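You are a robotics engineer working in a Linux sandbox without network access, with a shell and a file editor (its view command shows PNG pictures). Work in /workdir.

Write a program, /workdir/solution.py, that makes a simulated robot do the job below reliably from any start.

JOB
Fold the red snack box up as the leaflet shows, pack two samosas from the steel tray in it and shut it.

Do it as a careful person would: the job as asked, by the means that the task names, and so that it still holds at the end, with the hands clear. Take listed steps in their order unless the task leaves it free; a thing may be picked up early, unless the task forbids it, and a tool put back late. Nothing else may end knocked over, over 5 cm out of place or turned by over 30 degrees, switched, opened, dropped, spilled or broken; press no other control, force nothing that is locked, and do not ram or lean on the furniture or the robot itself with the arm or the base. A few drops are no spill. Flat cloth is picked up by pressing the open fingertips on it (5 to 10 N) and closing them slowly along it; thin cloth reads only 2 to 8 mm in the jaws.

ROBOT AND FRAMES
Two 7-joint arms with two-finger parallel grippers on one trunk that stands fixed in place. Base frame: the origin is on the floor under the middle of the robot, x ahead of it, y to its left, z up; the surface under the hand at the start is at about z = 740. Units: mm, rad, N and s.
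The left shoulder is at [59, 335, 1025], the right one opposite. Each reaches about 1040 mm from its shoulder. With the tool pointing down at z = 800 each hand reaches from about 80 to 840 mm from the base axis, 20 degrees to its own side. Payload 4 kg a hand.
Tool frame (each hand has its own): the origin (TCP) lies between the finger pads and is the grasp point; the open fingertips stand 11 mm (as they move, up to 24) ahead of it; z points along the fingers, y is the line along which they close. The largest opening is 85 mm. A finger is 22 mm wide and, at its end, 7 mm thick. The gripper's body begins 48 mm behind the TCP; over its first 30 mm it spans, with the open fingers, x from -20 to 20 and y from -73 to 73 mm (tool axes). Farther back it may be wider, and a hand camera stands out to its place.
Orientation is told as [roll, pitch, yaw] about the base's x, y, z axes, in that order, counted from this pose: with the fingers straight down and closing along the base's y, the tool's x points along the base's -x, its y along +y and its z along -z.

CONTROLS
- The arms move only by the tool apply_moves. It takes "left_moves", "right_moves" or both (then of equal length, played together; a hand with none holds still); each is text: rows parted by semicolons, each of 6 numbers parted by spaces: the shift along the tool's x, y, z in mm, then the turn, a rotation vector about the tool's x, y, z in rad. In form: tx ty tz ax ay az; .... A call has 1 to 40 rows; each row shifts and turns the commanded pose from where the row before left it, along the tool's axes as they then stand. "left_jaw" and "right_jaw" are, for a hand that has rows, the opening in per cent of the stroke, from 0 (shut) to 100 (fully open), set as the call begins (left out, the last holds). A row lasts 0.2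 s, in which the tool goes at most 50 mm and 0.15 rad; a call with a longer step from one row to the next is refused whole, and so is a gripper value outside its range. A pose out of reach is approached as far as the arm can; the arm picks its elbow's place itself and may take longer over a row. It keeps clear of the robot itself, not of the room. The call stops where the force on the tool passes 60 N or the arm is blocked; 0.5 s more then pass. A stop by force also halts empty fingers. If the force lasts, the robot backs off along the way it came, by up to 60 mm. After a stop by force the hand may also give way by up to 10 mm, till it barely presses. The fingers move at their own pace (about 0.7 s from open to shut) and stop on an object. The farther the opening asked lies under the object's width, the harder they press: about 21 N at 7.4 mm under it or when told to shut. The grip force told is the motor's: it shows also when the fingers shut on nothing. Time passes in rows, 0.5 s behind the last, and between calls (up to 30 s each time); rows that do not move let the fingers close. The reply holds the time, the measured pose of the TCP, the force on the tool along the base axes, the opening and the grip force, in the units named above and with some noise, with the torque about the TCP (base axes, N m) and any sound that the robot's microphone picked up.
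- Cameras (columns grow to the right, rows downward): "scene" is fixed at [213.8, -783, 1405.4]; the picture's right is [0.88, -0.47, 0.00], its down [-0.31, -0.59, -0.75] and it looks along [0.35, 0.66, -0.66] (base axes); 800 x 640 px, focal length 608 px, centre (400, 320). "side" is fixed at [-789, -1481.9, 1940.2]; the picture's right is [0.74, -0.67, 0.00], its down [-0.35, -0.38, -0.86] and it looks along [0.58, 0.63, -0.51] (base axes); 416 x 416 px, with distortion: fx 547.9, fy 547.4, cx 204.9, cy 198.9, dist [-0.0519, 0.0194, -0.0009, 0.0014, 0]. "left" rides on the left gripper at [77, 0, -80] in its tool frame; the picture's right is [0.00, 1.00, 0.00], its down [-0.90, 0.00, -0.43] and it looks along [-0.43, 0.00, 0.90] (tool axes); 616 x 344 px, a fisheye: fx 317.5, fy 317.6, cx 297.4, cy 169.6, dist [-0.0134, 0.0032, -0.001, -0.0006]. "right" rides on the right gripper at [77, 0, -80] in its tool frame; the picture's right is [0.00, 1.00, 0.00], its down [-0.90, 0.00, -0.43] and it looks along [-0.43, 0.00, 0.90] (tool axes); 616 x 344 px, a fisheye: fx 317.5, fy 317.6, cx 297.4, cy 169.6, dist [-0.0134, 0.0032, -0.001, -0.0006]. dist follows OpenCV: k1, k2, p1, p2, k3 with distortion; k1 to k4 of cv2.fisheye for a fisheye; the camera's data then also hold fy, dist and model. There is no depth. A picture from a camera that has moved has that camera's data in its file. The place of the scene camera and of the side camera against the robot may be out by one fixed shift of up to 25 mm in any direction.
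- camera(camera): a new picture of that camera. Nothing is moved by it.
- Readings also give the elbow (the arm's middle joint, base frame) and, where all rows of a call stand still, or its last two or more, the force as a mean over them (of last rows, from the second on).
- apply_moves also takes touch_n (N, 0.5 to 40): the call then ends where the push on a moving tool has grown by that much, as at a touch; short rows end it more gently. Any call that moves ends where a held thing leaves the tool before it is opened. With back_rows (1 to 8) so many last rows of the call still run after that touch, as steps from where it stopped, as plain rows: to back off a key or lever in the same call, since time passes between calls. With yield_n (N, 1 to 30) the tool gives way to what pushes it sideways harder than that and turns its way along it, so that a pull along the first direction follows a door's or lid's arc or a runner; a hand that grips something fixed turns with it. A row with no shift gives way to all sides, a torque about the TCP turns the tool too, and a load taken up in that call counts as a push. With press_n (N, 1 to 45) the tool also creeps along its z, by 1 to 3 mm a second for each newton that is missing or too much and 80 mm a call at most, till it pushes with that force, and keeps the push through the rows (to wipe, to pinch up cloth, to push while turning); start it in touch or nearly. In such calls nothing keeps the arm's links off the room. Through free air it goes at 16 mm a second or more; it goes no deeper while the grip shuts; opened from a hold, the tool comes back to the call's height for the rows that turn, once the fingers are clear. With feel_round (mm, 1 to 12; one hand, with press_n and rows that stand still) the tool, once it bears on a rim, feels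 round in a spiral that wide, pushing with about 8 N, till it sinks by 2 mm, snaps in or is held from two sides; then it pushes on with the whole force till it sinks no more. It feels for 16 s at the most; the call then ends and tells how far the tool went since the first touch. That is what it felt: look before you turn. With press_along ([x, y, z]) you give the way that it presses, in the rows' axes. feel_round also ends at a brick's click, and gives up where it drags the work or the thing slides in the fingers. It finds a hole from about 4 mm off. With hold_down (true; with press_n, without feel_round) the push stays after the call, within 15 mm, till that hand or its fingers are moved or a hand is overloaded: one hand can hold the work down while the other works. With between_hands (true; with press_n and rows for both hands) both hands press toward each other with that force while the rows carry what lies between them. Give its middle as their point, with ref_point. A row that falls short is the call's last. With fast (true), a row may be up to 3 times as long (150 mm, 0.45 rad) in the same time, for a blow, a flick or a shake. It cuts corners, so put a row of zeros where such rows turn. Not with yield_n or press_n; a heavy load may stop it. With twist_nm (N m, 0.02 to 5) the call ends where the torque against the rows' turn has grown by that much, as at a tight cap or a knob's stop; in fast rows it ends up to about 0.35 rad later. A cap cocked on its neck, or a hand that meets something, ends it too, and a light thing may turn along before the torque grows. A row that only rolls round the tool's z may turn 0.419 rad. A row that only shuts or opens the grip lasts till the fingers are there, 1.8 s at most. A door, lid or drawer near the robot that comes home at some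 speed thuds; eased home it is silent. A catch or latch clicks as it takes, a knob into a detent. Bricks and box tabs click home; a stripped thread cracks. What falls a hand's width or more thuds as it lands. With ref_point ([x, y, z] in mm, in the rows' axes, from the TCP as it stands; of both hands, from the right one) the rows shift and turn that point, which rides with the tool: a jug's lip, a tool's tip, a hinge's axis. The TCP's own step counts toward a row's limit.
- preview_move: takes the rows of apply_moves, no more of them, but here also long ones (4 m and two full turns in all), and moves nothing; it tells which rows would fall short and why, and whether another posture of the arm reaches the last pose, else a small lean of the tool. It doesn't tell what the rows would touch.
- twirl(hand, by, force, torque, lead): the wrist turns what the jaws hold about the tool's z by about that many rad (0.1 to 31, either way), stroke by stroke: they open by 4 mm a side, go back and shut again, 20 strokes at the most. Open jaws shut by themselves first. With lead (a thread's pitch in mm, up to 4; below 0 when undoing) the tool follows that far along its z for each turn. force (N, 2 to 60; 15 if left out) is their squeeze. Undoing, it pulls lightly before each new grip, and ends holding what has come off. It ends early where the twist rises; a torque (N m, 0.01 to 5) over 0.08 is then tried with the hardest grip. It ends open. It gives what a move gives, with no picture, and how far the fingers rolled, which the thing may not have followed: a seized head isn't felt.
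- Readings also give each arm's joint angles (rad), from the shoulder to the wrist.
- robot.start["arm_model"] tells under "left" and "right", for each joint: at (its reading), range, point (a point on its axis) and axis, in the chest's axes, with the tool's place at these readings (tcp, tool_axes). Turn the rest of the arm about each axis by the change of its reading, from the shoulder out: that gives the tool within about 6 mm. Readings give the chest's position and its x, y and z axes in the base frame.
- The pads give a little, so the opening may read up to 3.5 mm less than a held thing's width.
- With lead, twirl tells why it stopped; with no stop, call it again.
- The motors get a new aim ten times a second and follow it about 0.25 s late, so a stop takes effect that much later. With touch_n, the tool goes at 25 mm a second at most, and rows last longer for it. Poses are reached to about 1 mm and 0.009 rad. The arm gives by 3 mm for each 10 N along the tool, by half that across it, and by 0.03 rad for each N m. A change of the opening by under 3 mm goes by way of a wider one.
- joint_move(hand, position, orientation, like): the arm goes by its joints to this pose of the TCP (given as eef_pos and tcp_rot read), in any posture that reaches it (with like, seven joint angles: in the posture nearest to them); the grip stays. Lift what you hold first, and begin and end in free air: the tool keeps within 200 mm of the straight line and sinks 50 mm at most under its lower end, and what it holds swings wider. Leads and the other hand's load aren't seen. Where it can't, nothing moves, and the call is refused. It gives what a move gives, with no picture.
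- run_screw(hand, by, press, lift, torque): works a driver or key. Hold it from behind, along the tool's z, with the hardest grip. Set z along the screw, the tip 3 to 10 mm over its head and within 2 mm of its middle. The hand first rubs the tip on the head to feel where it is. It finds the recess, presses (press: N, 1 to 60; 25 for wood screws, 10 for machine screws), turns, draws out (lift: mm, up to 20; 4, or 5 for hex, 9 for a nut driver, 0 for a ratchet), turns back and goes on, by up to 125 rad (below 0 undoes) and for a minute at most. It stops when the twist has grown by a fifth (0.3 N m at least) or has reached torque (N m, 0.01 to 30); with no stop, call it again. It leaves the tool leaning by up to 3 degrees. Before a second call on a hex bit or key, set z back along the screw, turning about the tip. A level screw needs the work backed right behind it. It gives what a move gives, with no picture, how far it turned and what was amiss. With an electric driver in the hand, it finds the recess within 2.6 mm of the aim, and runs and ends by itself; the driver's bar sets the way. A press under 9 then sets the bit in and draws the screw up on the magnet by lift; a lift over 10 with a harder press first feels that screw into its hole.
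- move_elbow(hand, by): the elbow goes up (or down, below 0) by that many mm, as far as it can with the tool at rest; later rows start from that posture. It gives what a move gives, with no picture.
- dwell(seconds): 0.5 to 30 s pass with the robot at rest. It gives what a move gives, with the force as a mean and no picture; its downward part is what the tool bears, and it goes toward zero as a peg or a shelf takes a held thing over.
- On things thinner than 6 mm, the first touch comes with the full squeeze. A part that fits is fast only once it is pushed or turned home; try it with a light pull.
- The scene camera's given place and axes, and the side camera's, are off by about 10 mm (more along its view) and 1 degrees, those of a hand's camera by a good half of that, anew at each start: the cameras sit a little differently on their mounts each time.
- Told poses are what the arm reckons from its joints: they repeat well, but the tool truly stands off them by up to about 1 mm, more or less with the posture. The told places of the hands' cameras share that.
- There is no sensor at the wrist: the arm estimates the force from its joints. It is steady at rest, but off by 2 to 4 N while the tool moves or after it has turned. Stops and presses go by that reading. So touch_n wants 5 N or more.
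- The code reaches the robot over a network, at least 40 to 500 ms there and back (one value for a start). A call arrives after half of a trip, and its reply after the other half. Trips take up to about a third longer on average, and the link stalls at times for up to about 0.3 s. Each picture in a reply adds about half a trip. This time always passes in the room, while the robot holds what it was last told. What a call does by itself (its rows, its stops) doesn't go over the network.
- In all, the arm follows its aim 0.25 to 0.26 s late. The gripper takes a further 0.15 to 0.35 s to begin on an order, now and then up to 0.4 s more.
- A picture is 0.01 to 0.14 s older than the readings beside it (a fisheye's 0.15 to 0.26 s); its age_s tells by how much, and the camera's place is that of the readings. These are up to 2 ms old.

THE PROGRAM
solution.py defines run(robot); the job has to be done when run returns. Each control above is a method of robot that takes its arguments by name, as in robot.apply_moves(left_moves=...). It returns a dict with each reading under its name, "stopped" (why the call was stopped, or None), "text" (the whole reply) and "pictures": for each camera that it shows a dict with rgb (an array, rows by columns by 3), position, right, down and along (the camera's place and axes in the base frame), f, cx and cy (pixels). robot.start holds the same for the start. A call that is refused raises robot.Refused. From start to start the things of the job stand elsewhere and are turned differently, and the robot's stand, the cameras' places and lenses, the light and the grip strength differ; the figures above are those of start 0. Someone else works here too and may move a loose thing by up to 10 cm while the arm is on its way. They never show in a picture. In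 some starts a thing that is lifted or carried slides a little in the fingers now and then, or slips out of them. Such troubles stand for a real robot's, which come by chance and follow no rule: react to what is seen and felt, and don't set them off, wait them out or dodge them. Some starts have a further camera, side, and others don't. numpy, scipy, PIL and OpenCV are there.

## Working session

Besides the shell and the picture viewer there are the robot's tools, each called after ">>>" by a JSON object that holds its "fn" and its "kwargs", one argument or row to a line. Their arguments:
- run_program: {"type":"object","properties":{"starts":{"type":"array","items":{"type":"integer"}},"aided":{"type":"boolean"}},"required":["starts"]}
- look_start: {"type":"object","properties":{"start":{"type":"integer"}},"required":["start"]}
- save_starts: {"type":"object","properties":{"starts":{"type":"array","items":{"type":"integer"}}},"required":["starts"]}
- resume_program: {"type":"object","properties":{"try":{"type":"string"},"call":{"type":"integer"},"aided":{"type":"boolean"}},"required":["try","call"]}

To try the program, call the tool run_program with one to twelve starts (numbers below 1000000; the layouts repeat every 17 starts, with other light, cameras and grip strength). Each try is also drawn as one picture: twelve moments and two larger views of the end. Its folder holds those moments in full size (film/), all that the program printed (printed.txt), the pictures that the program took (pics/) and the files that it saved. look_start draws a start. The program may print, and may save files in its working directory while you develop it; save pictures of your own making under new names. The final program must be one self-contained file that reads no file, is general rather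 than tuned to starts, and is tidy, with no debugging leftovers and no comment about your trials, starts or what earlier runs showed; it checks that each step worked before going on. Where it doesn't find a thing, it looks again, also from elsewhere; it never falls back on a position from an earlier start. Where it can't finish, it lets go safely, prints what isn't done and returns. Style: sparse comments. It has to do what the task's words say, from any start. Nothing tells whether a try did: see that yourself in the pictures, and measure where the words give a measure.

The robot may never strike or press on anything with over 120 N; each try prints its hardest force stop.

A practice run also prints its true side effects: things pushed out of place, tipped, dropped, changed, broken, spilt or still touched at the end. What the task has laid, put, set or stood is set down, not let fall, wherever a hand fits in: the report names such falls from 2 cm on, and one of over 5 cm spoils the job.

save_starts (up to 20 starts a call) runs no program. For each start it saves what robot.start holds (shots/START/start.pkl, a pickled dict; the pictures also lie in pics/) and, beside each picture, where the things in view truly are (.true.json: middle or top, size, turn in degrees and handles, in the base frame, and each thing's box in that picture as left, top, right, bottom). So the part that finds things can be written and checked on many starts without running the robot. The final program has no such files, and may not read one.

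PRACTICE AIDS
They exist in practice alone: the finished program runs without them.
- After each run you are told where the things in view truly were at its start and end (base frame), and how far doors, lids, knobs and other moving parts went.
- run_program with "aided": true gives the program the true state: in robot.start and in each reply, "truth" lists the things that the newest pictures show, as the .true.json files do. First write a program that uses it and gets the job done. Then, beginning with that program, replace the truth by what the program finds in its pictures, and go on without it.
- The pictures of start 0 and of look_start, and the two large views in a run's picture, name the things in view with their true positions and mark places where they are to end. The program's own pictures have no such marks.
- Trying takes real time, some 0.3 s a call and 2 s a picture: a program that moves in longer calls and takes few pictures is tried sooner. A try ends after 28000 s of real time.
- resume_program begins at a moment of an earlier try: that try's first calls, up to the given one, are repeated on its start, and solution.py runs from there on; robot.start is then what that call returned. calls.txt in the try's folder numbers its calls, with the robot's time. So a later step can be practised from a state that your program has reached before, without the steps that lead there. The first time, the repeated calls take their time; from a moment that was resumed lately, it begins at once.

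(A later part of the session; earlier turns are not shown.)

>>> {"fn": "run_program", "kwargs": {
  "starts": [9,1,8,10,5,13],
  "aided": true
}}

```text
start 9: the program ran to its end; ended at 501 s after 240 calls; force stops 0; side effects: snack box is still touched; picture: runs/058_start9/film.png
truly, at the start (base frame, mm): red snack box middle [591.0, -158.0, 741.0], turned -158.0 degrees; samosa middle [465.0, 135.0, 753.0], turned -68.0 degrees; red snack box inside top [592.0, -160.0, 743.0], turned -158.0 degrees; samosa middle [537.0, 176.0, 753.0], turned 132.0 degrees; red snack box right side middle [479.0, -203.0, 741.0], turned to 0.0 degrees (shut 90.0, open 0.0); red snack box right back ear middle [521.0, -310.0, 741.0], turned to 0.0 degrees (shut 90.0, open 0.0); red snack box right front ear middle [435.0, -94.0, 741.0], turned to -0.0 degrees (shut 90.0, open 0.0); red snack box back wall middle [634.0, -266.0, 741.0], turned to -0.0 degrees (shut 90.0, open 0.0); red snack box front wall middle [548.0, -50.0, 741.0], turned to -0.0 degrees (shut 90.0, open 0.0); steel tray middle [499.0, 156.0, 745.0], turned 120.0 degrees; red snack box wall top middle [538.0, -24.0, 741.0], turned to -0.0 degrees (shut 90.0, open 0.0); red snack box right lid wing middle [573.0, -413.0, 741.0], turned to 0.0 degrees (shut 90.0, open 0.0); red snack box inner wall middle [528.0, 1.0, 741.0], turned to 0.0 degrees (shut 90.0, open 0.0); red snack box lid middle [675.0, -370.0, 741.0], turned to 0.0 degrees (shut 90.0, open 0.0); red snack box left side middle [704.0, -114.0, 741.0], turned to 0.0 degrees (shut 90.0, open 0.0); red snack box left back ear middle [746.0, -221.0, 741.0], turned to 0.0 degrees (shut 90.0, open 0.0)
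truly, at the end (base frame, mm): red snack box middle [508.0, -183.0, 741.0], turned 176.0 degrees; samosa middle [465.0, 135.0, 753.0], turned -68.0 degrees; red snack box inside top [508.0, -185.0, 743.0], turned 176.0 degrees; samosa middle [537.0, 176.0, 753.0], turned 132.0 degrees; red snack box back wall middle [501.0, -294.0, 756.0], turned to 37.0 degrees (shut 90.0, open 0.0); red snack box left back ear middle [572.0, -276.0, 766.0], turned to 88.7 degrees (shut 90.0, open 0.0); red snack box right back ear middle [433.0, -266.0, 766.0], turned to 90.4 degrees (shut 90.0, open 0.0); red snack box left side middle [605.0, -190.0, 766.0], turned to 89.1 degrees (shut 90.0, open 0.0); red snack box right side middle [412.0, -177.0, 766.0], turned to 89.1 degrees (shut 90.0, open 0.0); red snack box inner wall middle [514.0, -99.0, 767.0], turned to 93.1 degrees (shut 90.0, open 0.0); red snack box wall top middle [514.0, -95.0, 791.0], turned to 86.0 degrees (shut 90.0, open 0.0); red snack box front wall middle [514.0, -92.0, 766.0], turned to 89.4 degrees (shut 90.0, open 0.0); red snack box lid middle [498.0, -345.0, 852.0], turned to 32.0 degrees (shut 90.0, open 0.0); red snack box left front ear middle [582.0, -100.0, 766.0], turned to 89.6 degrees (shut 90.0, open 0.0); red snack box right front ear middle [447.0, -91.0, 766.0], turned to 89.6 degrees (shut 90.0, open 0.0); red snack box lid flap middle [495.0, -383.0, 951.0], turned to -0.3 degrees (shut 90.0, open 0.0)
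truly, parts that move: red snack box right side turns from 90 (shut) to 0 (open) degrees: 0 at the start, 0 to 141 on the way, 89.1 at the end; red snack box right back ear turns from 90 (shut) to 0 (open) degrees: 0 at the start, -13.3 to 155.8 on the way, 90.4 at the end; red snack box right front ear turns from 90 (shut) to 0 (open) degrees: -0 at the start, -13.4 to 136 on the way, 89.6 at the end; red snack box back wall turns from 90 (shut) to 0 (open) degrees: -0 at the start, -2.2 to 79.3 on the way, 37 at the end; red snack box front wall turns from 90 (shut) to 0 (open) degrees: -0 at the start, -0.1 to 91.5 on the way, 89.4 at the end; red snack box wall top turns from 90 (shut) to 0 (open) degrees: -0 at the start, -0 to 89.1 on the way, 86 at the end; red snack box right lid wing turns from 90 (shut) to 0 (open) degrees: 0 at the start, 0 to 0 on the way, 0 at the end; red snack box inner wall turns from 90 (shut) to 0 (open) degrees: 0 at the start, 0 to 121.4 on the way, 93.1 at the end
retreat at 236
retreat at 238
Stopped: out of reach. Not done: bend the far wing, bend the near wing, crease the near wing, crease the far wing, bend the flap, pack two samosas, shut the lid.

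start 1: the program ran to its end; ended at 833 s after 357 calls; force stops 0; side effects: none; picture: runs/058_start1/film.png
truly, at the start (base frame, mm): red snack box middle [423.0, -137.0, 741.0], turned -145.0 degrees; samosa middle [388.0, 223.0, 753.0], turned -77.0 degrees; red snack box inside top [424.0, -139.0, 743.0], turned -145.0 degrees; samosa middle [470.0, 224.0, 753.0], turned 83.0 degrees; steel tray middle [430.0, 222.0, 745.0], turned -89.0 degrees; red snack box back wall middle [489.0, -233.0, 741.0], turned to -0.0 degrees (shut 90.0, open 0.0); red snack box left side middle [523.0, -68.0, 741.0], turned to 0.0 degrees (shut 90.0, open 0.0); red snack box left front ear middle [456.0, 28.0, 741.0], turned to -0.0 degrees (shut 90.0, open 0.0); red snack box right side middle [324.0, -206.0, 741.0], turned to 0.0 degrees (shut 90.0, open 0.0); red snack box front wall middle [357.0, -42.0, 741.0], turned to -0.0 degrees (shut 90.0, open 0.0); red snack box left back ear middle [589.0, -164.0, 741.0], turned to 0.0 degrees (shut 90.0, open 0.0); red snack box right back ear middle [390.0, -301.0, 741.0], turned to 0.0 degrees (shut 90.0, open 0.0); red snack box wall top middle [341.0, -19.0, 741.0], turned to -0.0 degrees (shut 90.0, open 0.0); red baby t-shirt middle [723.0, 317.0, 760.0], its own corners (two of the hem, then the upper outer ends) [[679.0, 338.0, 741.0], [711.0, 335.0, 742.0], [661.0, 348.0, 743.0], [754.0, 263.0, 741.0]], the middle of its top edge [730.0, 386.0, 742.0], 28% lying open; red snack box right front ear middle [257.0, -110.0, 741.0], turned to -0.0 degrees (shut 90.0, open 0.0); red snack box inner wall middle [326.0, 4.0, 741.0], turned to 0.0 degrees (shut 90.0, open 0.0)
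truly, at the end (base frame, mm): red snack box middle [446.0, -141.0, 741.0], turned 176.0 degrees; samosa middle [477.0, -135.0, 752.0], turned 55.0 degrees; red snack box inside top [446.0, -143.0, 743.0], turned 176.0 degrees; samosa middle [415.0, -132.0, 752.0], turned -65.0 degrees; red snack box wall top middle [452.0, -53.0, 791.0], turned to 84.3 degrees (shut 90.0, open 0.0); red snack box left front ear middle [519.0, -57.0, 766.0], turned to 89.6 degrees (shut 90.0, open 0.0); red snack box front wall middle [452.0, -50.0, 766.0], turned to 89.4 degrees (shut 90.0, open 0.0); red snack box left back ear middle [509.0, -234.0, 766.0], turned to 89.5 degrees (shut 90.0, open 0.0); red snack box inner wall middle [452.0, -57.0, 767.0], turned to 94.8 degrees (shut 90.0, open 0.0); red snack box back wall middle [440.0, -234.0, 766.0], turned to 87.5 degrees (shut 90.0, open 0.0); red snack box lid flap middle [452.0, -61.0, 767.0], turned to 86.0 degrees (shut 90.0, open 0.0); red snack box right front ear middle [385.0, -48.0, 766.0], turned to 89.6 degrees (shut 90.0, open 0.0); red snack box right back ear middle [371.0, -225.0, 766.0], turned to 89.4 degrees (shut 90.0, open 0.0); red snack box lid middle [446.0, -148.0, 789.0], turned to 93.7 degrees (shut 90.0, open 0.0); red snack box left lid wing middle [538.0, -152.0, 769.0], turned to 90.4 degrees (shut 90.0, open 0.0); red snack box left side middle [543.0, -148.0, 766.0], turned to 89.4 degrees (shut 90.0, open 0.0)
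truly, parts that move: red snack box back wall turns from 90 (shut) to 0 (open) degrees: -0 at the start, -2.2 to 87.5 on the way, 87.5 at the end; red snack box left side turns from 90 (shut) to 0 (open) degrees: 0 at the start, 0 to 139.2 on the way, 89.4 at the end; red snack box left front ear turns from 90 (shut) to 0 (open) degrees: -0 at the start, -9.7 to 136.5 on the way, 89.6 at the end; red snack box right side turns from 90 (shut) to 0 (open) degrees: 0 at the start, 0 to 140.7 on the way, 89.5 at the end; red snack box front wall turns from 90 (shut) to 0 (open) degrees: -0 at the start, -0.1 to 90.5 on the way, 89.4 at the end; red snack box left back ear turns from 90 (shut) to 0 (open) degrees: 0 at the start, -9.7 to 153.7 on the way, 89.5 at the end; red snack box right back ear turns from 90 (shut) to 0 (open) degrees: 0 at the start, -12.8 to 156.5 on the way, 89.4 at the end; red snack box wall top turns from 90 (shut) to 0 (open) degrees: -0 at the start, -0 to 89 on the way, 84.3 at the end
The box is folded, holds two samosas and is shut.

start 8: the program ran to its end; ended at 249 s after 99 calls; force stops 0; side effects: none; picture: runs/058_start8/film.png
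truly, at the start (base frame, mm): red snack box middle [480.0, -325.0, 741.0], turned 168.0 degrees; samosa middle [480.0, 34.0, 753.0], turned -41.0 degrees; red snack box inside top [480.0, -327.0, 743.0], turned 168.0 degrees; samosa middle [526.0, 104.0, 753.0], turned 159.0 degrees; red snack box back wall middle [456.0, -439.0, 741.0], turned to -0.0 degrees (shut 90.0, open 0.0); red snack box right side middle [362.0, -299.0, 741.0], turned to 0.0 degrees (shut 90.0, open 0.0); red snack box right back ear middle [338.0, -412.0, 741.0], turned to 0.0 degrees (shut 90.0, open 0.0); red snack box left side middle [599.0, -351.0, 741.0], turned to 0.0 degrees (shut 90.0, open 0.0); red snack box left back ear middle [574.0, -464.0, 741.0], turned to 0.0 degrees (shut 90.0, open 0.0); red snack box front wall middle [505.0, -211.0, 741.0], turned to -0.0 degrees (shut 90.0, open 0.0); steel tray middle [501.0, 69.0, 745.0], turned 147.0 degrees; red snack box lid middle [432.0, -547.0, 741.0], turned to 0.0 degrees (shut 90.0, open 0.0); red snack box wall top middle [511.0, -184.0, 741.0], turned to -0.0 degrees (shut 90.0, open 0.0); red snack box right front ear middle [387.0, -184.0, 741.0], turned to -0.0 degrees (shut 90.0, open 0.0); red snack box left front ear middle [624.0, -236.0, 741.0], turned to -0.0 degrees (shut 90.0, open 0.0); red snack box right lid wing middle [323.0, -527.0, 741.0], turned to 0.0 degrees (shut 90.0, open 0.0)
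truly, at the end (base frame, mm): red snack box middle [468.0, -327.0, 741.0], turned 172.0 degrees; samosa middle [480.0, 34.0, 753.0], turned -41.0 degrees; red snack box inside top [468.0, -329.0, 743.0], turned 172.0 degrees; samosa middle [526.0, 104.0, 753.0], turned 159.0 degrees; red snack box inner wall middle [493.0, -157.0, 742.0], turned to -0.0 degrees (shut 90.0, open 0.0); red snack box wall top middle [489.0, -185.0, 742.0], turned to -0.0 degrees (shut 90.0, open 0.0); red snack box front wall middle [485.0, -212.0, 742.0], turned to 0.0 degrees (shut 90.0, open 0.0); red snack box back wall middle [451.0, -442.0, 741.0], turned to -0.0 degrees (shut 90.0, open 0.0); red snack box lid middle [435.0, -552.0, 741.0], turned to 0.0 degrees (shut 90.0, open 0.0); red snack box left lid wing middle [544.0, -571.0, 742.0], turned to 0.0 degrees (shut 90.0, open 0.0); red snack box left back ear middle [571.0, -459.0, 742.0], turned to 0.0 degrees (shut 90.0, open 0.0); red snack box left front ear middle [605.0, -229.0, 742.0], turned to 0.1 degrees (shut 90.0, open 0.0); red snack box right front ear middle [365.0, -193.0, 742.0], turned to 0.0 degrees (shut 90.0, open 0.0); red snack box right lid wing middle [324.0, -539.0, 742.0], turned to 0.0 degrees (shut 90.0, open 0.0); red snack box lid flap middle [419.0, -657.0, 741.0], turned to 0.0 degrees (shut 90.0, open 0.0); red snack box right back ear middle [331.0, -424.0, 742.0], turned to 0.1 degrees (shut 90.0, open 0.0)
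truly, parts that move: red snack box back wall turns from 90 (shut) to 0 (open) degrees: -0 at the start, -0 to -0 on the way, -0 at the end; red snack box right side turns from 90 (shut) to 0 (open) degrees: 0 at the start, 0 to 0.9 on the way, 0.4 at the end; red snack box right back ear turns from 90 (shut) to 0 (open) degrees: 0 at the start, 0 to 0.1 on the way, 0.1 at the end; red snack box left side turns from 90 (shut) to 0 (open) degrees: 0 at the start, 0 to 0.1 on the way, 0.1 at the end; red snack box left back ear turns from 90 (shut) to 0 (open) degrees: 0 at the start, 0 to 0 on the way, 0 at the end; red snack box front wall turns from 90 (shut) to 0 (open) degrees: -0 at the start, -0 to -0 on the way, 0 at the end; red snack box lid turns from 90 (shut) to 0 (open) degrees: 0 at the start, 0 to 0 on the way, 0 at the end; red snack box wall top turns from 90 (shut) to 0 (open) degrees: -0 at the start, -0 to -0 on the way, -0 at the end
retry raise the near side (3,)
retry raise the near side (6,)
retreat at 94
Stopped: could not raise the near side. Not done: raise the near side, raise the far side, turn the far back ear in, turn the near back ear in, turn the far front ear in, turn the near front ear in, roll the front wall, lock the front wall, raise the back wall, bend the far wing, bend the near wing, crease the near wing, crease the far wing, bend the flap, pack two samosas, shut the lid.

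start 10: the program ran to its end; ended at 960 s after 471 calls; force stops 1, the hardest at 60 N; side effects: none; picture: runs/058_start10/film.png
truly, at the start (base frame, mm): red snack box middle [538.0, -154.0, 741.0], turned 141.0 degrees; samosa middle [449.0, 198.0, 753.0], turned -63.0 degrees; red snack box inside top [537.0, -155.0, 743.0], turned 141.0 degrees; samosa middle [517.0, 246.0, 753.0], turned 137.0 degrees; steel tray middle [481.0, 223.0, 745.0], turned 125.0 degrees; red snack box back wall middle [465.0, -245.0, 741.0], turned to -0.0 degrees (shut 90.0, open 0.0); red snack box left back ear middle [560.0, -320.0, 741.0], turned to 0.0 degrees (shut 90.0, open 0.0); red snack box right front ear middle [517.0, 13.0, 741.0], turned to -0.0 degrees (shut 90.0, open 0.0); red snack box right back ear middle [371.0, -169.0, 741.0], turned to 0.0 degrees (shut 90.0, open 0.0); red snack box left side middle [633.0, -230.0, 741.0], turned to 0.0 degrees (shut 90.0, open 0.0); red snack box lid middle [396.0, -331.0, 741.0], turned to 0.0 degrees (shut 90.0, open 0.0); red snack box right side middle [443.0, -78.0, 741.0], turned to 0.0 degrees (shut 90.0, open 0.0); red snack box left lid wing middle [481.0, -403.0, 741.0], turned to 0.0 degrees (shut 90.0, open 0.0); red snack box right lid wing middle [307.0, -265.0, 741.0], turned to 0.0 degrees (shut 90.0, open 0.0); red snack box front wall middle [611.0, -63.0, 741.0], turned to -0.0 degrees (shut 90.0, open 0.0); red baby t-shirt middle [773.0, 317.0, 760.0], its own corners (two of the hem, then the upper outer ends) [[729.0, 338.0, 741.0], [761.0, 335.0, 742.0], [711.0, 348.0, 743.0], [804.0, 263.0, 741.0]], the middle of its top edge [780.0, 386.0, 742.0], 28% lying open
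truly, at the end (base frame, mm): red snack box middle [459.0, -144.0, 741.0], turned -178.0 degrees; samosa middle [493.0, -162.0, 752.0], turned 120.0 degrees; red snack box inside top [459.0, -146.0, 743.0], turned -178.0 degrees; samosa middle [429.0, -140.0, 752.0], turned -60.0 degrees; red snack box wall top middle [456.0, -56.0, 791.0], turned to 90.1 degrees (shut 90.0, open 0.0); red snack box left lid wing middle [555.0, -371.0, 766.0], turned to 100.0 degrees (shut 90.0, open 0.0); red snack box left front ear middle [524.0, -54.0, 766.0], turned to 89.6 degrees (shut 90.0, open 0.0); red snack box left back ear middle [531.0, -231.0, 766.0], turned to 88.6 degrees (shut 90.0, open 0.0); red snack box front wall middle [456.0, -53.0, 766.0], turned to 89.4 degrees (shut 90.0, open 0.0); red snack box inner wall middle [456.0, -60.0, 766.0], turned to 89.0 degrees (shut 90.0, open 0.0); red snack box lid middle [466.0, -371.0, 747.0], turned to 3.7 degrees (shut 90.0, open 0.0); red snack box back wall middle [463.0, -261.0, 741.0], turned to 0.0 degrees (shut 90.0, open 0.0); red snack box right front ear middle [389.0, -58.0, 766.0], turned to 89.6 degrees (shut 90.0, open 0.0); red snack box right back ear middle [393.0, -235.0, 766.0], turned to 89.1 degrees (shut 90.0, open 0.0); red snack box right lid wing middle [376.0, -376.0, 766.0], turned to 94.7 degrees (shut 90.0, open 0.0); red snack box lid flap middle [470.0, -465.0, 771.0], turned to 64.1 degrees (shut 90.0, open 0.0)
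truly, parts that move: red snack box back wall turns from 90 (shut) to 0 (open) degrees: -0 at the start, -2.2 to 81.6 on the way, 0 at the end; red snack box left back ear turns from 90 (shut) to 0 (open) degrees: 0 at the start, -8.7 to 152.5 on the way, 88.6 at the end; red snack box right front ear turns from 90 (shut) to 0 (open) degrees: -0 at the start, -12.8 to 135.1 on the way, 89.6 at the end; red snack box right back ear turns from 90 (shut) to 0 (open) degrees: 0 at the start, -12.8 to 154.8 on the way, 89.1 at the end; red snack box left side turns from 90 (shut) to 0 (open) degrees: 0 at the start, 0 to 138.7 on the way, 89.4 at the end; red snack box lid turns from 90 (shut) to 0 (open) degrees: 0 at the start, -1.1 to 52.7 on the way, 3.7 at the end; red snack box right side turns from 90 (shut) to 0 (open) degrees: 0 at the start, 0 to 140.7 on the way, 89.4 at the end; red snack box left lid wing turns from 90 (shut) to 0 (open) degrees: 0 at the start, 0 to 172 on the way, 100 at the end
retry lock the front wall (3,)
retry bend the flap (3,)
retreat at 427
retry shut the lid (3,)
retreat at 445
retry shut the lid (6,)
retreat at 456
retreat at 465
Stopped: could not shut the lid. Not done: shut the lid.

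start 5: the program ran to its end; ended at 279 s after 127 calls; force stops 0; side effects: none; picture: runs/058_start5/film.png
truly, at the start (base frame, mm): red snack box middle [408.0, -256.0, 741.0], turned 165.0 degrees; samosa middle [335.0, 89.0, 753.0], turned -44.0 degrees; red snack box inside top [407.0, -258.0, 743.0], turned 165.0 degrees; samosa middle [385.0, 155.0, 753.0], turned 156.0 degrees; red snack box left back ear middle [496.0, -399.0, 741.0], turned to 0.0 degrees (shut 90.0, open 0.0); red snack box left side middle [525.0, -287.0, 741.0], turned to 0.0 degrees (shut 90.0, open 0.0); red snack box back wall middle [378.0, -369.0, 741.0], turned to -0.0 degrees (shut 90.0, open 0.0); red snack box left lid wing middle [457.0, -508.0, 741.0], turned to 0.0 degrees (shut 90.0, open 0.0); red snack box lid middle [350.0, -476.0, 741.0], turned to 0.0 degrees (shut 90.0, open 0.0); steel tray middle [358.0, 122.0, 745.0], turned 144.0 degrees; red snack box left front ear middle [555.0, -173.0, 741.0], turned to -0.0 degrees (shut 90.0, open 0.0); red snack box inner wall middle [451.0, -90.0, 741.0], turned to 0.0 degrees (shut 90.0, open 0.0); red snack box right front ear middle [321.0, -112.0, 741.0], turned to -0.0 degrees (shut 90.0, open 0.0); red snack box wall top middle [444.0, -117.0, 741.0], turned to -0.0 degrees (shut 90.0, open 0.0); red snack box right back ear middle [262.0, -338.0, 741.0], turned to 0.0 degrees (shut 90.0, open 0.0); red snack box front wall middle [437.0, -144.0, 741.0], turned to -0.0 degrees (shut 90.0, open 0.0)
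truly, at the end (base frame, mm): red snack box middle [451.0, -270.0, 741.0], turned 173.0 degrees; samosa middle [335.0, 89.0, 753.0], turned -44.0 degrees; red snack box inside top [451.0, -272.0, 743.0], turned 173.0 degrees; samosa middle [385.0, 155.0, 753.0], turned 156.0 degrees; red snack box left front ear middle [566.0, -166.0, 766.0], turned to -6.8 degrees (shut 90.0, open 0.0); red snack box left back ear middle [538.0, -397.0, 766.0], turned to -6.8 degrees (shut 90.0, open 0.0); red snack box inner wall middle [472.0, -100.0, 742.0], turned to -0.0 degrees (shut 90.0, open 0.0); red snack box wall top middle [468.0, -127.0, 742.0], turned to -0.0 degrees (shut 90.0, open 0.0); red snack box front wall middle [465.0, -155.0, 742.0], turned to 0.1 degrees (shut 90.0, open 0.0); red snack box lid middle [424.0, -496.0, 741.0], turned to -0.0 degrees (shut 90.0, open 0.0); red snack box back wall middle [437.0, -386.0, 742.0], turned to 0.0 degrees (shut 90.0, open 0.0); red snack box left lid wing middle [533.0, -513.0, 742.0], turned to 0.0 degrees (shut 90.0, open 0.0); red snack box right front ear middle [366.0, -142.0, 766.0], turned to -0.7 degrees (shut 90.0, open 0.0); red snack box right back ear middle [338.0, -373.0, 766.0], turned to -0.6 degrees (shut 90.0, open 0.0); red snack box left side middle [549.0, -282.0, 766.0], turned to 85.2 degrees (shut 90.0, open 0.0); leaflet middle [764.0, -164.0, 873.0], turned -89.0 degrees
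truly, parts that move: red snack box left back ear turns from 90 (shut) to 0 (open) degrees: 0 at the start, -19.5 to 0.1 on the way, -6.8 at the end; red snack box left side turns from 90 (shut) to 0 (open) degrees: 0 at the start, 0 to 143.2 on the way, 85.2 at the end; red snack box back wall turns from 90 (shut) to 0 (open) degrees: -0 at the start, -0 to 0.1 on the way, 0 at the end; red snack box left lid wing turns from 90 (shut) to 0 (open) degrees: 0 at the start, 0 to 0 on the way, 0 at the end; red snack box lid turns from 90 (shut) to 0 (open) degrees: 0 at the start, -0.1 to 0 on the way, -0 at the end; red snack box left front ear turns from 90 (shut) to 0 (open) degrees: -0 at the start, -19.5 to -0 on the way, -6.8 at the end; red snack box inner wall turns from 90 (shut) to 0 (open) degrees: 0 at the start, 0 to 0 on the way, -0 at the end; red snack box right front ear turns from 90 (shut) to 0 (open) degrees: -0 at the start, -12.7 to -0 on the way, -0.7 at the end
retry raise the far side (3,)
retry raise the far side (6,)
retreat at 122
Stopped: could not raise the far side. Not done: raise the far side, turn the far back ear in, turn the near back ear in, turn the far front ear in, turn the near front ear in, roll the front wall, lock the front wall, raise the back wall, bend the far wing, bend the near wing, crease the near wing, crease the far wing, bend the flap, pack two samosas, shut the lid.

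start 13: the program ran to its end; ended at 538 s after 251 calls; force stops 2, the hardest at 60 N; side effects: none; picture: runs/058_start13/film.png
truly, at the start (base frame, mm): red snack box middle [329.0, -44.0, 741.0], turned -178.0 degrees; samosa middle [449.0, 274.0, 753.0], turned 26.0 degrees; red snack box inside top [329.0, -46.0, 743.0], turned -178.0 degrees; samosa middle [429.0, 354.0, 753.0], turned -174.0 degrees; red snack box left back ear middle [455.0, -155.0, 741.0], turned to 0.0 degrees (shut 90.0, open 0.0); red snack box left side middle [451.0, -39.0, 741.0], turned to 0.0 degrees (shut 90.0, open 0.0); leaflet middle [698.0, 58.0, 873.0], turned -94.0 degrees; red snack box left lid wing middle [449.0, -270.0, 741.0], turned to 0.0 degrees (shut 90.0, open 0.0); steel tray middle [440.0, 316.0, 745.0], turned 14.0 degrees; red snack box left front ear middle [446.0, 78.0, 741.0], turned to -0.0 degrees (shut 90.0, open 0.0); red snack box back wall middle [334.0, -160.0, 741.0], turned to -0.0 degrees (shut 90.0, open 0.0); red snack box lid middle [338.0, -271.0, 741.0], turned to 0.0 degrees (shut 90.0, open 0.0); red snack box front wall middle [325.0, 72.0, 741.0], turned to -0.0 degrees (shut 90.0, open 0.0); red snack box wall top middle [324.0, 100.0, 741.0], turned to -0.0 degrees (shut 90.0, open 0.0); red snack box inner wall middle [323.0, 128.0, 741.0], turned to 0.0 degrees (shut 90.0, open 0.0); red baby t-shirt middle [673.0, 417.0, 760.0], its own corners (two of the hem, then the upper outer ends) [[629.0, 438.0, 741.0], [661.0, 434.0, 742.0], [611.0, 447.0, 743.0], [704.0, 363.0, 741.0]], the middle of its top edge [681.0, 486.0, 742.0], 28% lying open
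truly, at the end (base frame, mm): red snack box middle [428.0, -15.0, 741.0], turned 176.0 degrees; samosa middle [449.0, 274.0, 753.0], turned 26.0 degrees; red snack box inside top [428.0, -17.0, 743.0], turned 176.0 degrees; samosa middle [429.0, 354.0, 753.0], turned -174.0 degrees; red snack box lid flap middle [409.0, -301.0, 863.0], turned to -55.3 degrees (shut 90.0, open 0.0); red snack box lid middle [415.0, -218.0, 808.0], turned to 34.6 degrees (shut 90.0, open 0.0); red snack box left lid wing middle [525.0, -228.0, 810.0], turned to 0.0 degrees (shut 90.0, open 0.0); red snack box wall top middle [434.0, 73.0, 791.0], turned to 80.3 degrees (shut 90.0, open 0.0); red snack box left front ear middle [502.0, 68.0, 767.0], turned to 89.6 degrees (shut 90.0, open 0.0); red snack box front wall middle [435.0, 76.0, 766.0], turned to 89.5 degrees (shut 90.0, open 0.0); red snack box left back ear middle [492.0, -109.0, 767.0], turned to 87.8 degrees (shut 90.0, open 0.0); red snack box inner wall middle [434.0, 69.0, 768.0], turned to 98.7 degrees (shut 90.0, open 0.0); red snack box right lid wing middle [304.0, -213.0, 810.0], turned to 0.1 degrees (shut 90.0, open 0.0); red snack box back wall middle [421.0, -131.0, 745.0], turned to 8.6 degrees (shut 90.0, open 0.0); red snack box right front ear middle [367.0, 78.0, 767.0], turned to 89.6 degrees (shut 90.0, open 0.0); red snack box right back ear middle [353.0, -98.0, 767.0], turned to 91.2 degrees (shut 90.0, open 0.0)
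truly, parts that move: red snack box left back ear turns from 90 (shut) to 0 (open) degrees: 0 at the start, -7.2 to 152.7 on the way, 87.8 at the end; red snack box left side turns from 90 (shut) to 0 (open) degrees: 0 at the start, 0 to 138.1 on the way, 88.7 at the end; red snack box left lid wing turns from 90 (shut) to 0 (open) degrees: 0 at the start, 0 to 0 on the way, 0 at the end; red snack box left front ear turns from 90 (shut) to 0 (open) degrees: -0 at the start, -7.2 to 136 on the way, 89.6 at the end; red snack box back wall turns from 90 (shut) to 0 (open) degrees: -0 at the start, -2.2 to 64.9 on the way, 8.6 at the end; red snack box lid turns from 90 (shut) to 0 (open) degrees: 0 at the start, -1.1 to 84.1 on the way, 34.6 at the end; red snack box front wall turns from 90 (shut) to 0 (open) degrees: -0 at the start, -0.1 to 92.2 on the way, 89.5 at the end; red snack box wall top turns from 90 (shut) to 0 (open) degrees: -0 at the start, -0 to 82.6 on the way, 80.3 at the end
retreat at 208
retry raise the back wall (3,)
retry raise the back wall (6,)
retreat at 237
retreat at 245
Stopped: could not raise the back wall. Not done: raise the back wall, bend the far wing, bend the near wing, crease the near wing, crease the far wing, bend the flap, pack two samosas, shut the lid.
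```

```bash
cd /workdir; cut -c1-200 runs/058_start8/log.txt | sed -n '18,200p' | grep -v 'survey\|straighten' | head -90
```

```text
{'left': array([-0. ,  5.4,  4.3, -0.3,  0.6,  0.3]), 'right': array([ 0.2, -0.1,  3.9,  0.1, -0.2,  0. ]), 'scene': array([0., 0., 0., 0., 0., 0.])}
PLACE [ 479.9 -325.5  -12.5] [-24   6] [ 448.  -320.1   -6.5] [12.8 52.8]
  #31 push_blank:1067 l[112.  51. 136.] F[-4.  1.  0.] o0  box[0.4 0.4 0.1] 
  #32 push_blank:1067 r[ 100. -239.  132.] F[ 0.  2. -0.] o0  box[0.5 0.2 0.2] 
  #33 look:649 r[ 100. -239.  132.] F[ 0.  2. -0.] o0  box[0.5 0.2 0.2] 
LOOK #35  err[-0.1  0.5 -0.1]  sup 0.97/162
  #36 push_blank:1071 l[156.  48.   4.] F[-4.  2.  4.] o0  box[ 0.2 -0.5  0.1] 
  #37 push_blank:1071 r[ 145. -240.    1.] F[2. 2. 4.] o0  box[ 0.2 -0.5  0.1] 
  #38 push_blank:1072 l[103.  61.  93.] F[-3.  2.  1.] o0  box[-27.5  -0.3   4.6] 
  #39 home:613 l[ 17. 160. 193.] F[-3.  1. -2.] o0  box[ 5.2  1.4 -1.4] 
  #40 home:613 r[  50. -171.  196.] F[ 3.  2. -1.] o0  box[ 5.2  1.4 -1.4] 
  #41 look:649 r[  50. -171.  196.] F[ 3.  2. -1.] o0  box[ 5.2  1.4 -1.4] 
LOOK #43  err[-0.3 -0.  -0.2]  sup 0.97/415
PLACE [ 453.  -319.4   -8.1] [0 0] [ 453.  -319.4   -8.1] [48. 48.]
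  #44 home:613 l[ 15. 160. 192.] F[-5.  3. -1.] o0  box[0.3 0.1 0.2] 
  #45 home:613 r[  51. -170.  195.] F[ 1.  3. -0.] o0  box[0.3 0.1 0.2] 
STEP 0 call 45 raise the near side t=118
  #46 hold:624 l[30. 45. 66.] F[-3.  0. -1.] o0  box[0.3 0.2 0.2] 
  #47 hold:625 l[31. 44. 16.] F[-1.  1.  2.] o0  box[0.3 0.2 0.2] 
  #48 hold:626 l[31. 45.  5.] F[ 1.  1. -1.] o0  box[ 0.6 -0.2  0.1] 
  #49 hold:632 l[32. 43.  5.] F[-0.  2.  1.] o0  box[ 1.8 -1.8  0.1] stopped in row 9 (left hand): the arm was blocked (hand on something outside); the commanded pose is now the measured one 
  #50 fold_side:702 r[-108.    6.   92.] F[ 2.  1. -1.] o85  box[ 1.9 -2.   0.1] 
  #51 look:649 r[-108.    6.   93.] F[ 2.  1. -1.] o85  box[ 1.9 -2.   0.1] 
LOOK #53  err[-0.4  0.4 -0. ]  sup 0.99/208
  #54 fold_side:705 r[-108.    4.   10.] F[3. 2. 1.] o85  box[ 0.5 -0.3  0. ] 
  #55 fold_side:706 r[-93.   4.   2.] F[-5.  3.  3.] o85  box[ 9.  -0.5  0.1] 
  #56 fold_side:707 r[-78.   4.  34.] F[ 1.  2. -0.] o85 Sn=1 box[ 9.4 -0.5  0.2] 
  #57 fold_side:708 r[-107.    4.   28.] F[4. 2. 0.] o85  box[ 9.4 -0.5  0.2] 
  #58 fold_side:711 r[-110.  -31.    5.] F[2. 3. 1.] o85  box[ 9.4 -0.5  0.2] 
  #59 fold_side:713 r[-21. -31.  24.] F[1. 2. 1.] o85  box[ 9.4 -0.5  0.2] 
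  #60 fold_side:715 r[-21. -31.  24.] F[2. 2. 1.] o85  box[ 9.2 -0.5  0.4] 
  #61 fold_side:716 r[-66. -31.  41.] F[4. 2. 0.] o85  box[ 9.  -0.5  0.4] 
  #62 fold_side:717 r[-66. -51. 111.] F[ 2.  2. -1.] o85  box[ 9.  -0.5  0.4] 
  #63 home:613 r[ -90. -171.  209.] F[ 3.  4. -0.] o85  box[ 9.  -0.5  0.4] 
  #64 look:649 r[ -90. -171.  209.] F[ 3.  4. -0.] o85  box[ 9.  -0.5  0.4] 
LOOK #66 * err[-1.1 -1.1 -0.1] Sn=41(1) sup 0.88/218
RETRY 0
  #67 fold_side:702 r[-107.    5.   92.] F[ 1. -0. -1.] o85  box[1.  1.3 0.1] 
  #68 look:649 r[-107.    5.   92.] F[ 1. -0. -1.] o85  box[1.  1.3 0.1] 
LOOK #70  err[-3.   0.4  0.5] Sn=34(1) sup 0.75/161
  #71 fold_side:710 r[-110.    4.   27.] F[ 2.  2. -1.] o85  box[ 3.1  0.  -0.5] 
  #72 fold_side:711 r[-109.  -30.    5.] F[2. 2. 0.] o85  box[ 3.1  0.  -0.5] 
  #73 fold_side:713 r[-20. -31.  23.] F[1. 3. 2.] o85  box[ 3.1  0.  -0.5] 
  #74 fold_side:715 r[-20. -31.  23.] F[1. 2. 1.] o85  box[ 3.1  0.  -0.5] 
  #75 fold_side:716 r[-65. -30.  41.] F[ 5.  1. -0.] o85  box[ 3.1  0.  -0.5] 
  #76 fold_side:717 r[-66. -50. 111.] F[ 2.  1. -1.] o85  box[ 3.1  0.  -0.5] 
  #77 home:613 r[ -89. -170.  210.] F[ 3.  3. -1.] o85  box[ 3.1  0.  -0.5] 
  #78 look:649 r[ -89. -170.  210.] F[ 3.  3. -1.] o85  box[ 3.1  0.  -0.5] 
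LOOK #80 * err[-0.9 -1.1 -0.1] Sn=44(0) sup 0.88/219
RETRY 0
  #81 fold_side:702 r[-108.    5.   91.] F[1. 2. 0.] o85  box[0.8 1.2 0.1] 
  #82 look:649 r[-108.    5.   92.] F[1. 2. 0.] o85  box[0.8 1.2 0.1] 
LOOK #84  err[-3.7  0.4  0.6] Sn=38(0) sup 0.71/154
  #85 fold_side:710 r[-109.    5.   27.] F[ 1.  1. -0.] o85  box[ 3.7  0.  -0.6] 
  #86 fold_side:711 r[-109.  -30.    6.] F[2. 2. 1.] o85  box[ 3.7  0.  -0.6] 
  #87 fold_side:713 r[-19. -31.  21.] F[1. 4. 0.] o85  box[ 3.7  0.  -0.6] 
  #88 fold_side:715 r[-19. -31.  21.] F[ 2.  3. -1.] o85  box[ 3.5  0.  -0.7] 
  #89 fold_side:716 r[-65. -31.  42.] F[ 3.  1. -1.] o85  box[ 3.5  0.  -0.7] 
  #90 fold_side:717 r[-65. -50. 112.] F[ 2.  2. -2.] o85  box[ 3.5  0.  -0.7] 
  #91 home:613 r[ -90. -171.  209.] F[ 4.  4. -2.] o85  box[ 3.5  0.  -0.7] 
  #92 look:649 r[ -90. -171.  209.] F[ 4.  4. -2.] o85  box[ 3.5  0.  -0.7] 
LOOK #94 * err[-0.7 -0.8 -0.1] Sn=44(0) sup 0.88/220
RETREAT <run_path>.Failed: could not raise the near side
  #95 retreat:1241 r[ -91. -171.  209.] F[ 4.  4. -2.] o85  box[0.6 0.9 0.1] 
  #96 retreat:1242 r[ -91. -171.  260.] F[ 4.  3. -2.] o85  box[0.6 0.9 0.1] 
  #97 home:613 r[  51. -170.  208.] F[ 3.  2. -1.] o85  box[ 0.4  0.9 -0. ] 
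  #98 let_go:637 l[34. 40. 93.] F[ 0. -1. -2.] o0  box[ 5.9 -2.6 -0.7] 
  #99 home:613 l[ 16. 160. 193.] F[ 1.  0. -1.] o0  box[ 6.  -2.7 -0.7] 
END 99 {'B': -0.0, 'Sn': 0.4, 'Ebn': 0.1, 'Sf': 0.1, 'Ebf': 0.0, 'F': 0.0, 'Lid': 0.0, 'T': -0.0, 'Efn': 0.0, 'Eff': 0.1, 'Wn': 0.0, 'Wf': 0.0, 'Tk': 0.0, 'I': -0.0}
```

```bash
cd /workdir && grep -n "^ *49\b" -A3 runs/058_start8/calls.txt | cut -c1-900 | head; echo; cut -c1-200 runs/058_start5/log.txt | awk '/PLACE/,0' | head -90
```

```text
49:49 129.0 s apply_moves
50-50 133.3 s apply_moves
51-51 134.8 s dwell
52-52 135.2 s camera

PLACE [ 408.4 -257.2  -14.9] [52  8] [ 448.5 -264.9   -6.9] [ 4. 60.]
  #31 push_blank:1067 l[-111.   50.  131.] F[-0.  1.  3.] o0  box[-0.8  0.6  0.3] 
  #32 push_blank:1067 r[ -99. -241.  132.] F[ 0. -2.  1.] o0  box[-0.8  0.6  0.3] 
  #33 look:649 r[ -99. -241.  132.] F[-0. -2.  1.] o0  box[-0.8  0.6  0.3] 
LOOK #35  err[ 0.2 -0.9 -0.2]  sup 0.99/183
  #36 push_blank:1071 l[-157.   51.    1.] F[0. 3. 6.] o0  box[-0.5  0.9  0.2] 
  #37 push_blank:1071 r[-146. -239.    1.] F[ 0. -3.  2.] o0  box[-0.5  0.9  0.2] 
  #38 push_blank:1072 l[-107.   33.   92.] F[-1.  2.  3.] o0  box[39.8  1.8  7.4] 
  #39 home:613 l[ 50. 159. 196.] F[-1.  2.  4.] o0  box[-1.5 -1.2 -0.7] 
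  #40 home:613 r[  50. -171.  196.] F[ 1. -3.  0.] o0  box[-1.4 -1.3 -0.6] 
  #41 look:649 r[  50. -171.  196.] F[ 1. -3.  1.] o0  box[-1.4 -1.3 -0.6] 
LOOK #43  err[ 0.7 -0.4 -0.2]  sup 0.96/438
PLACE [ 447.7 -266.4   -7.7] [0 0] [ 447.7 -266.4   -7.7] [56. 56.]
  #44 home:613 l[ 50. 160. 195.] F[-2.  2.  4.] o0  box[-0.7  0.5  0.3] 
  #45 home:613 r[  50. -170.  196.] F[ 0. -2.  0.] o0  box[-0.7  0.5  0.3] 
STEP 0 call 45 raise the near side t=104
  #46 hold:624 l[31. 45. 66.] F[-1. -0.  2.] o0  box[-0.8  0.5  0.2] 
  #47 hold:625 l[29. 44. 16.] F[ 2.  2. -0.] o0  box[-0.8  0.5  0.2] 
  #48 hold:626 l[30. 45.  5.] F[-1.  1.  4.] o0  box[-0.6  0.6  0.2] 
  #49 hold:632 l[31. 43.  3.] F[ 2.  0. 42.] o0  box[ 0.4 -0.7  0.2] 
  #50 fold_side:702 r[-108.    5.   92.] F[ 1. -3. -0.] o85  box[ 0.4 -0.7  0.2] 
  #51 look:649 r[-109.    6.   92.] F[ 0. -3. -1.] o85  box[ 0.4 -0.7  0.2] 
LOOK #53  err[ 0.2 -0.5 -0.2]  sup 0.99/220
  #54 fold_side:705 r[-108.    5.   11.] F[ 0. -2.  1.] o85  box[-0.3  0.5  0.2] 
  #55 fold_side:706 r[-102.    4.    1.] F[-19.   1.   4.] o86  box[0.2 0.1 0.3] 
  #56 fold_side:707 r[-87.   3.  35.] F[-13.  -3.   4.] o86 Sn=44 box[ 1.6 -0.3  0.8] 
  #57 fold_side:708 r[-107.    5.   29.] F[ 2. -3.  1.] o85 Sn=17 box[ 1.6 -0.3  0.8] 
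  #58 fold_side:711 r[-109.  -30.    6.] F[ 1. -3.  1.] o85  box[ 1.6 -0.3  0.8] 
  #59 fold_side:713 r[-23. -30.  29.] F[-4. -1. 12.] o86 Efn=-6 Ebn=-6 Sn=139 box[ 1.6 -0.3  0.8] 
  #60 fold_side:715 r[-22. -30.  28.] F[-2. -2. 10.] o86 Efn=-13 Ebn=-13 Sn=141 box[ 1.6 -0.3  0.8] 
  #61 fold_side:716 r[-64. -30.  41.] F[ 1. -1.  1.] o85 Efn=-1 Ebn=-1 Sn=82 box[ 1.6 -0.3  0.8] 
  #62 fold_side:717 r[-65. -50. 111.] F[ 1. -3.  0.] o85  box[ 1.6 -0.3  0.8] 
  #63 home:613 r[ -89. -170.  209.] F[ 0. -3. -0.] o85  box[ 1.6 -0.3  0.8] 
  #64 look:649 r[ -89. -170.  209.] F[ 1. -3. -0.] o85  box[ 1.5 -0.3  1. ] 
LOOK #66 * err[ 0.6 -1.  -0.4] Sn=82 sup 0.93/232
STEP 1 call 66 raise the far side t=149
  #67 let_go:637 l[30. 43. 58.] F[-2. -1.  4.] o0  box[-1.4  1.3  0.2] 
  #68 hold:624 l[-30.  46.  65.] F[-4. -1.  2.] o0  box[-1.4  1.3  0.2] 
  #69 hold:625 l[-29.  45.  16.] F[ 3. -1. -1.] o0  box[-1.4  1.3  0.2] 
  #70 hold:626 l[-29.  45.   5.] F[-1.  2.  2.] o0  box[-1.3  0.9  0.2] 
  #71 hold:632 l[-28.  44.   3.] F[-12.   9.  42.] o0  box[-0.2 -0.   0.2] 
  #72 fold_side:702 r[108.   5.  93.] F[ 1. -2.  0.] o85  box[-0.2 -0.   0.2] 
  #73 look:649 r[107.   5.  93.] F[ 1. -1.  1.] o85  box[-0.2 -0.   0.2] 
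LOOK #75  err[ 0.5  0.3 -0.2] Sn=82 sup 0.89/162
  #76 fold_side:705 r[108.   5.  10.] F[ 2. -2.  0.] o85  box[-0.4 -0.4  0.2] 
  #77 fold_side:706 r[102.   5.   4.] F[18. -1. -0.] o86 Sf=3 box[-0.4 -0.6  0.2] 
  #78 fold_side:707 r[86.  5. 37.] F[10. -3.  3.] o86 Sf=47 box[-0.4 -0.8  0.2] 
  #79 fold_side:708 r[108.   5.  27.] F[ 1. -3.  0.] o85 Sf=20 box[-0.4 -1.   0.2] 
  #80 fold_side:711 r[109. -30.   5.] F[ 2. -2. -0.] o85  box[-0.4 -1.   0.2] 
  #81 fold_side:713 r[ 25. -30.  29.] F[ 4. -3.  8.] o86 Ebf=-3 Sf=136 Eff=-3 box[-0.4 -1.   0.2] 
  #82 fold_side:715 r[ 25. -30.  29.] F[ 3. -2.  6.] o86 Ebf=-7 Sf=138 Eff=-7 box[-0.3 -1.2  0.1] 
  #83 fold_side:716 r[ 65. -30.  40.] F[ 2. -2.  0.] o85 Ebf=-1 Sf=81 Eff=-1 box[-0.3 -1.2  0.1] 
  #84 fold_side:717 r[ 65. -50. 111.] F[-0. -2. -0.] o85  box[-0.3 -1.2  0.1] 
  #85 home:613 r[  49. -170.  209.] F[ 1. -3.  0.] o85  box[ 0.1 -1.1 -0.1] 
  #86 look:649 r[  49. -170.  209.] F[ 0. -3.  0.] o85  box[ 0.1 -1.1 -0.1] 
LOOK #88 * err[ 1.4 -0.8 -0.1] Sf=0(81) Sn=82 sup 0.72/207
RETRY 1
  #89 fold_side:702 r[109.   6.  93.] F[ 0. -2.  0.] o85  box[-1.1  0.5  0.4] 
  #90 look:649 r[109.   6.  93.] F[-0. -2.  0.] o85  box[-1.1  0.5  0.4] 
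LOOK #92  err[ 0.6  0.1 -0.3] Sf=0(81) Sn=81 sup 0.64/116
  #93 fold_side:705 r[107.   5.  10.] F[ 1. -1.  0.] o85  box[-0.6 -0.1  0.3] 
  #94 fold_side:706 r[88.  5.  2.] F[ 2. -2.  4.] o85  box[-0.4 -0.1  0.3] 
  #95 fold_side:707 r[75.  5. 34.] F[ 1. -3. -1.] o85  box[-0.3 -0.3  0.3] 
  #96 fold_side:708 r[107.   4.  27.] F[ 0. -2.  0.] o85  box[-0.3 -0.3  0.3] 
  #97 fold_side:711 r[109. -31.   5.] F[ 1. -2.  1.] o85  box[-0.3 -0.5  0.3] 
  #98 fold_side:713 r[ 24. -30.  28.] F[ 4. -4. 10.] o86 Ebf=-8 Sf=139 Eff=-8 box[-0.3 -0.7  0.3] 
  #99 fold_side:715 r[ 23. -30.  27.] F[ 2. -2.  9.] o86 Ebf=-15 Sf=142 Eff=-15 box[-0.3 -0.7  0.3] 
  #100 fold_side:716 r[ 66. -30.  41.] F[ 0. -3.  1.] o85 Ebf=-1 Sf=84 Eff=-1 box[-0.3 -0.7  0.3] 
  #101 fold_side:717 r[ 66. -50. 112.] F[ 0. -2. -1.] o85  box[-0.3 -0.7  0.3] 
  #102 home:613 r[  50. -170.  209.] F[ 1. -3.  1.] o85  box[-0.3 -0.7  0.3] 
  #103 look:649 r[  50. -170.  209.] F[ 1. -3.  0.] o85  box[-0.3 -0.9  0.1] 
LOOK #105 * err[ 1.6 -0.1 -0.3] Sf=0(84) Sn=82 sup 0.72/206
RETRY 1
  #106 fold_side:702 r[108.   5.  92.] F[ 1. -2. -1.] o85  box[-1.4 -0.1  0.2] 
  #107 look:649 r[108.   5.  92.] F[ 1. -2. -1.] o85  box[-1.4 -0.1  0.2] 
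LOOK #109  err[1.  0.3 0. ] Sf=0(84) Sn=81 sup 0.64/117
  #110 fold_side:705 r[107.   5.  10.] F[ 2. -2.  1.] o85  box[-0.9 -0.4 -0. ] 
  #111 fold_side:706 r[84.  5.  2.] F[ 1. -2.  2.] o85  box[-0.9 -0.4 -0. ] 
  #112 fold_side:707 r[72.  5. 34.] F[ 1. -2. -1.] o85  box[-0.7 -0.4 -0. ] 
  #113 fold_side:708 r[107.   5.  28.] F[ 0. -2.  1.] o85  box[-0.7 -0.4 -0. ] 
  #114 fold_side:711 r[110. -30.   5.] F[ 1. -1.  1.] o85  box[-0.7 -0.4 -0. ] 
  #115 fold_side:713 r[ 24. -30.  28.] F[ 4. -2. 11.] o86 Ebf=-9 Sf=140 Eff=-9 box[-0.5 -0.4  0.1] 
  #116 fold_side:715 r[ 22. -30.  26.] F[ 3. -1.  9.] o86 Ebf=-20 Sf=143 Eff=-20 box[-0.5 -0.4  0.1] 
  #117 fold_side:716 r[ 65. -30.  41.] F[ 0. -2.  0.] o85 Ebf=-7 Sf=85 Eff=-7 box[-0.3 -0.4  0.1] 
  #118 fold_side:717 r[ 66. -50. 112.] F[ 0. -2.  0.] o85  box[-0.3 -0.4  0.1] 
  #119 home:613 r[  50. -170.  210.] F[ 1. -2.  1.] o85  box[-0.3 -0.4  0.1] 
  #120 look:649 r[  50. -169.  210.] F[ 1. -2.  1.] o85  box[-0.3 -0.4  0.1] 
LOOK #122 * err[ 1.3 -0.7 -0.3] Sf=0(85) Sn=82 Eff=0(-7) Ebf=0(-7) sup 0.72/205
RETREAT <run_path>.Failed: could not raise the far side
  #123 retreat:1241 r[  49. -168.  210.] F[ 2. -2.  1.] o85  box[-1.4  0.5  0.3] 
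```

```bash
cd /workdir && cat dev/lk.py; cat dev/relook.py; python3 dev/lk.py 058_start5 88
```

```text
# usage: lk.py RUN CALL [truth]  -> pics/s.png with the fitted (or true) model drawn
import sys,glob,pickle
exec(open('/workdir/dev/vt.py').read())
def load(run,n):
    d=pickle.load(open(sorted(glob.glob('/workdir/runs/%s*'%run),key=len)[0]+'/look%03d.pkl'%int(n),'rb'))
    d['V']=[View(c,p,r).mount(d['mounts'][c]) for c,p,r in d['views'] if c in d['mounts']]
    d['B']=Box(d['box']); d['T']=None
    if d['pose'] is not None: d['T']=d['B'].changed(dict(d['truth'],x=d['pose'][0],y=d['pose'][1],turn=d['pose'][2])) if 0 else d['B'].changed({**d['truth'],'x':d['pose'][0],'y':d['pose'][1],'turn':d['pose'][2]})
    return d
if __name__=='__main__':
    d=load(*sys.argv[1:3]); b=d['T'] if len(sys.argv)>3 else d['B']
    ims=[]
    for v in d['V']:
        im=draw(v,b)
        if v.camera=='scene':
            c,r=v.project(b.origin[None]+(0,0,50)); s=im.shape[1]/800; c,r=int(np.clip(c[0],154,646)*s),int(np.clip(r[0],120,520)*s)
            im=cv2.resize(im[r-int(110*s):r+int(110*s),c-int(154*s):c+int(154*s)],(616,440))
        ims.append(im)
    sheet(ims,2)
# relook.py RUNS... : re-run Rig.look offline on stored looks
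import sys,os
exec(open('/workdir/dev/lk.py').read().split("if __name__")[0]); exec(open('/workdir/src/d_rig.py').read())
SH=dict(zip(TN.values(),'Sf Sn Eff Efn Ebf Ebn F T I B Lid Wf Wn Tk'.split()))
LOCK={name: 89.5 for name in (('side', 1), ('side', -1), ('ear', 1, 1), ('ear', -1, 1), 'front')}; LOCK.update(top=85,inner=95)
class Off(Rig):
    def __init__(s,d,cams):
        s.mounts={c:m for c,m in d['mounts'].items() if c in cams}; s.V={v.camera:v for v in d['V']}; s.box=Box(d['before']); s.fit=None
        s.locked=LOCK if s.box['top']>70 and s.box['inner']>80 and 'top' not in (d['expected'] or {}) else {}
    def wait(s,t): pass
    def view(s,c): return s.V[c]
def relook(run,n,cams=HANDS):
    d=load(run,n)
    if 'before' not in d: return
    r=Off(d,cams); t=time.time()
    try: r.look(d['expected'],d['others']); s=''
    except Blocked: s='BLOCKED'
    b=r.box if not s else r.fit.box
    bad=' '.join('%s=%.0f(%.0f)'%(SH[k],b[k],v) for k,v in d['truth'].items() if abs(b[k]-v)>5)
    ex=' '.join('%s:%.1f/%d s%.1f'%(SH[k],*r.fit.support(k),r.fit.sigma[k]) for k in (d['expected'] or {}) if k not in LOCK or len(d['expected'])<4)
    print(run[-3:],n,(b.values[:3]-d['pose']).round(1),bad,'|',ex,'| %.2f/%d'%r.fit.support(),s,'%.0fs'%(time.time()-t))
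if __name__=='__main__':
    for run in sys.argv[1:]:
        for f in sorted(glob.glob('/workdir/runs/%s/look*.pkl'%run)): relook(run,int(f[-7:-4]))
```

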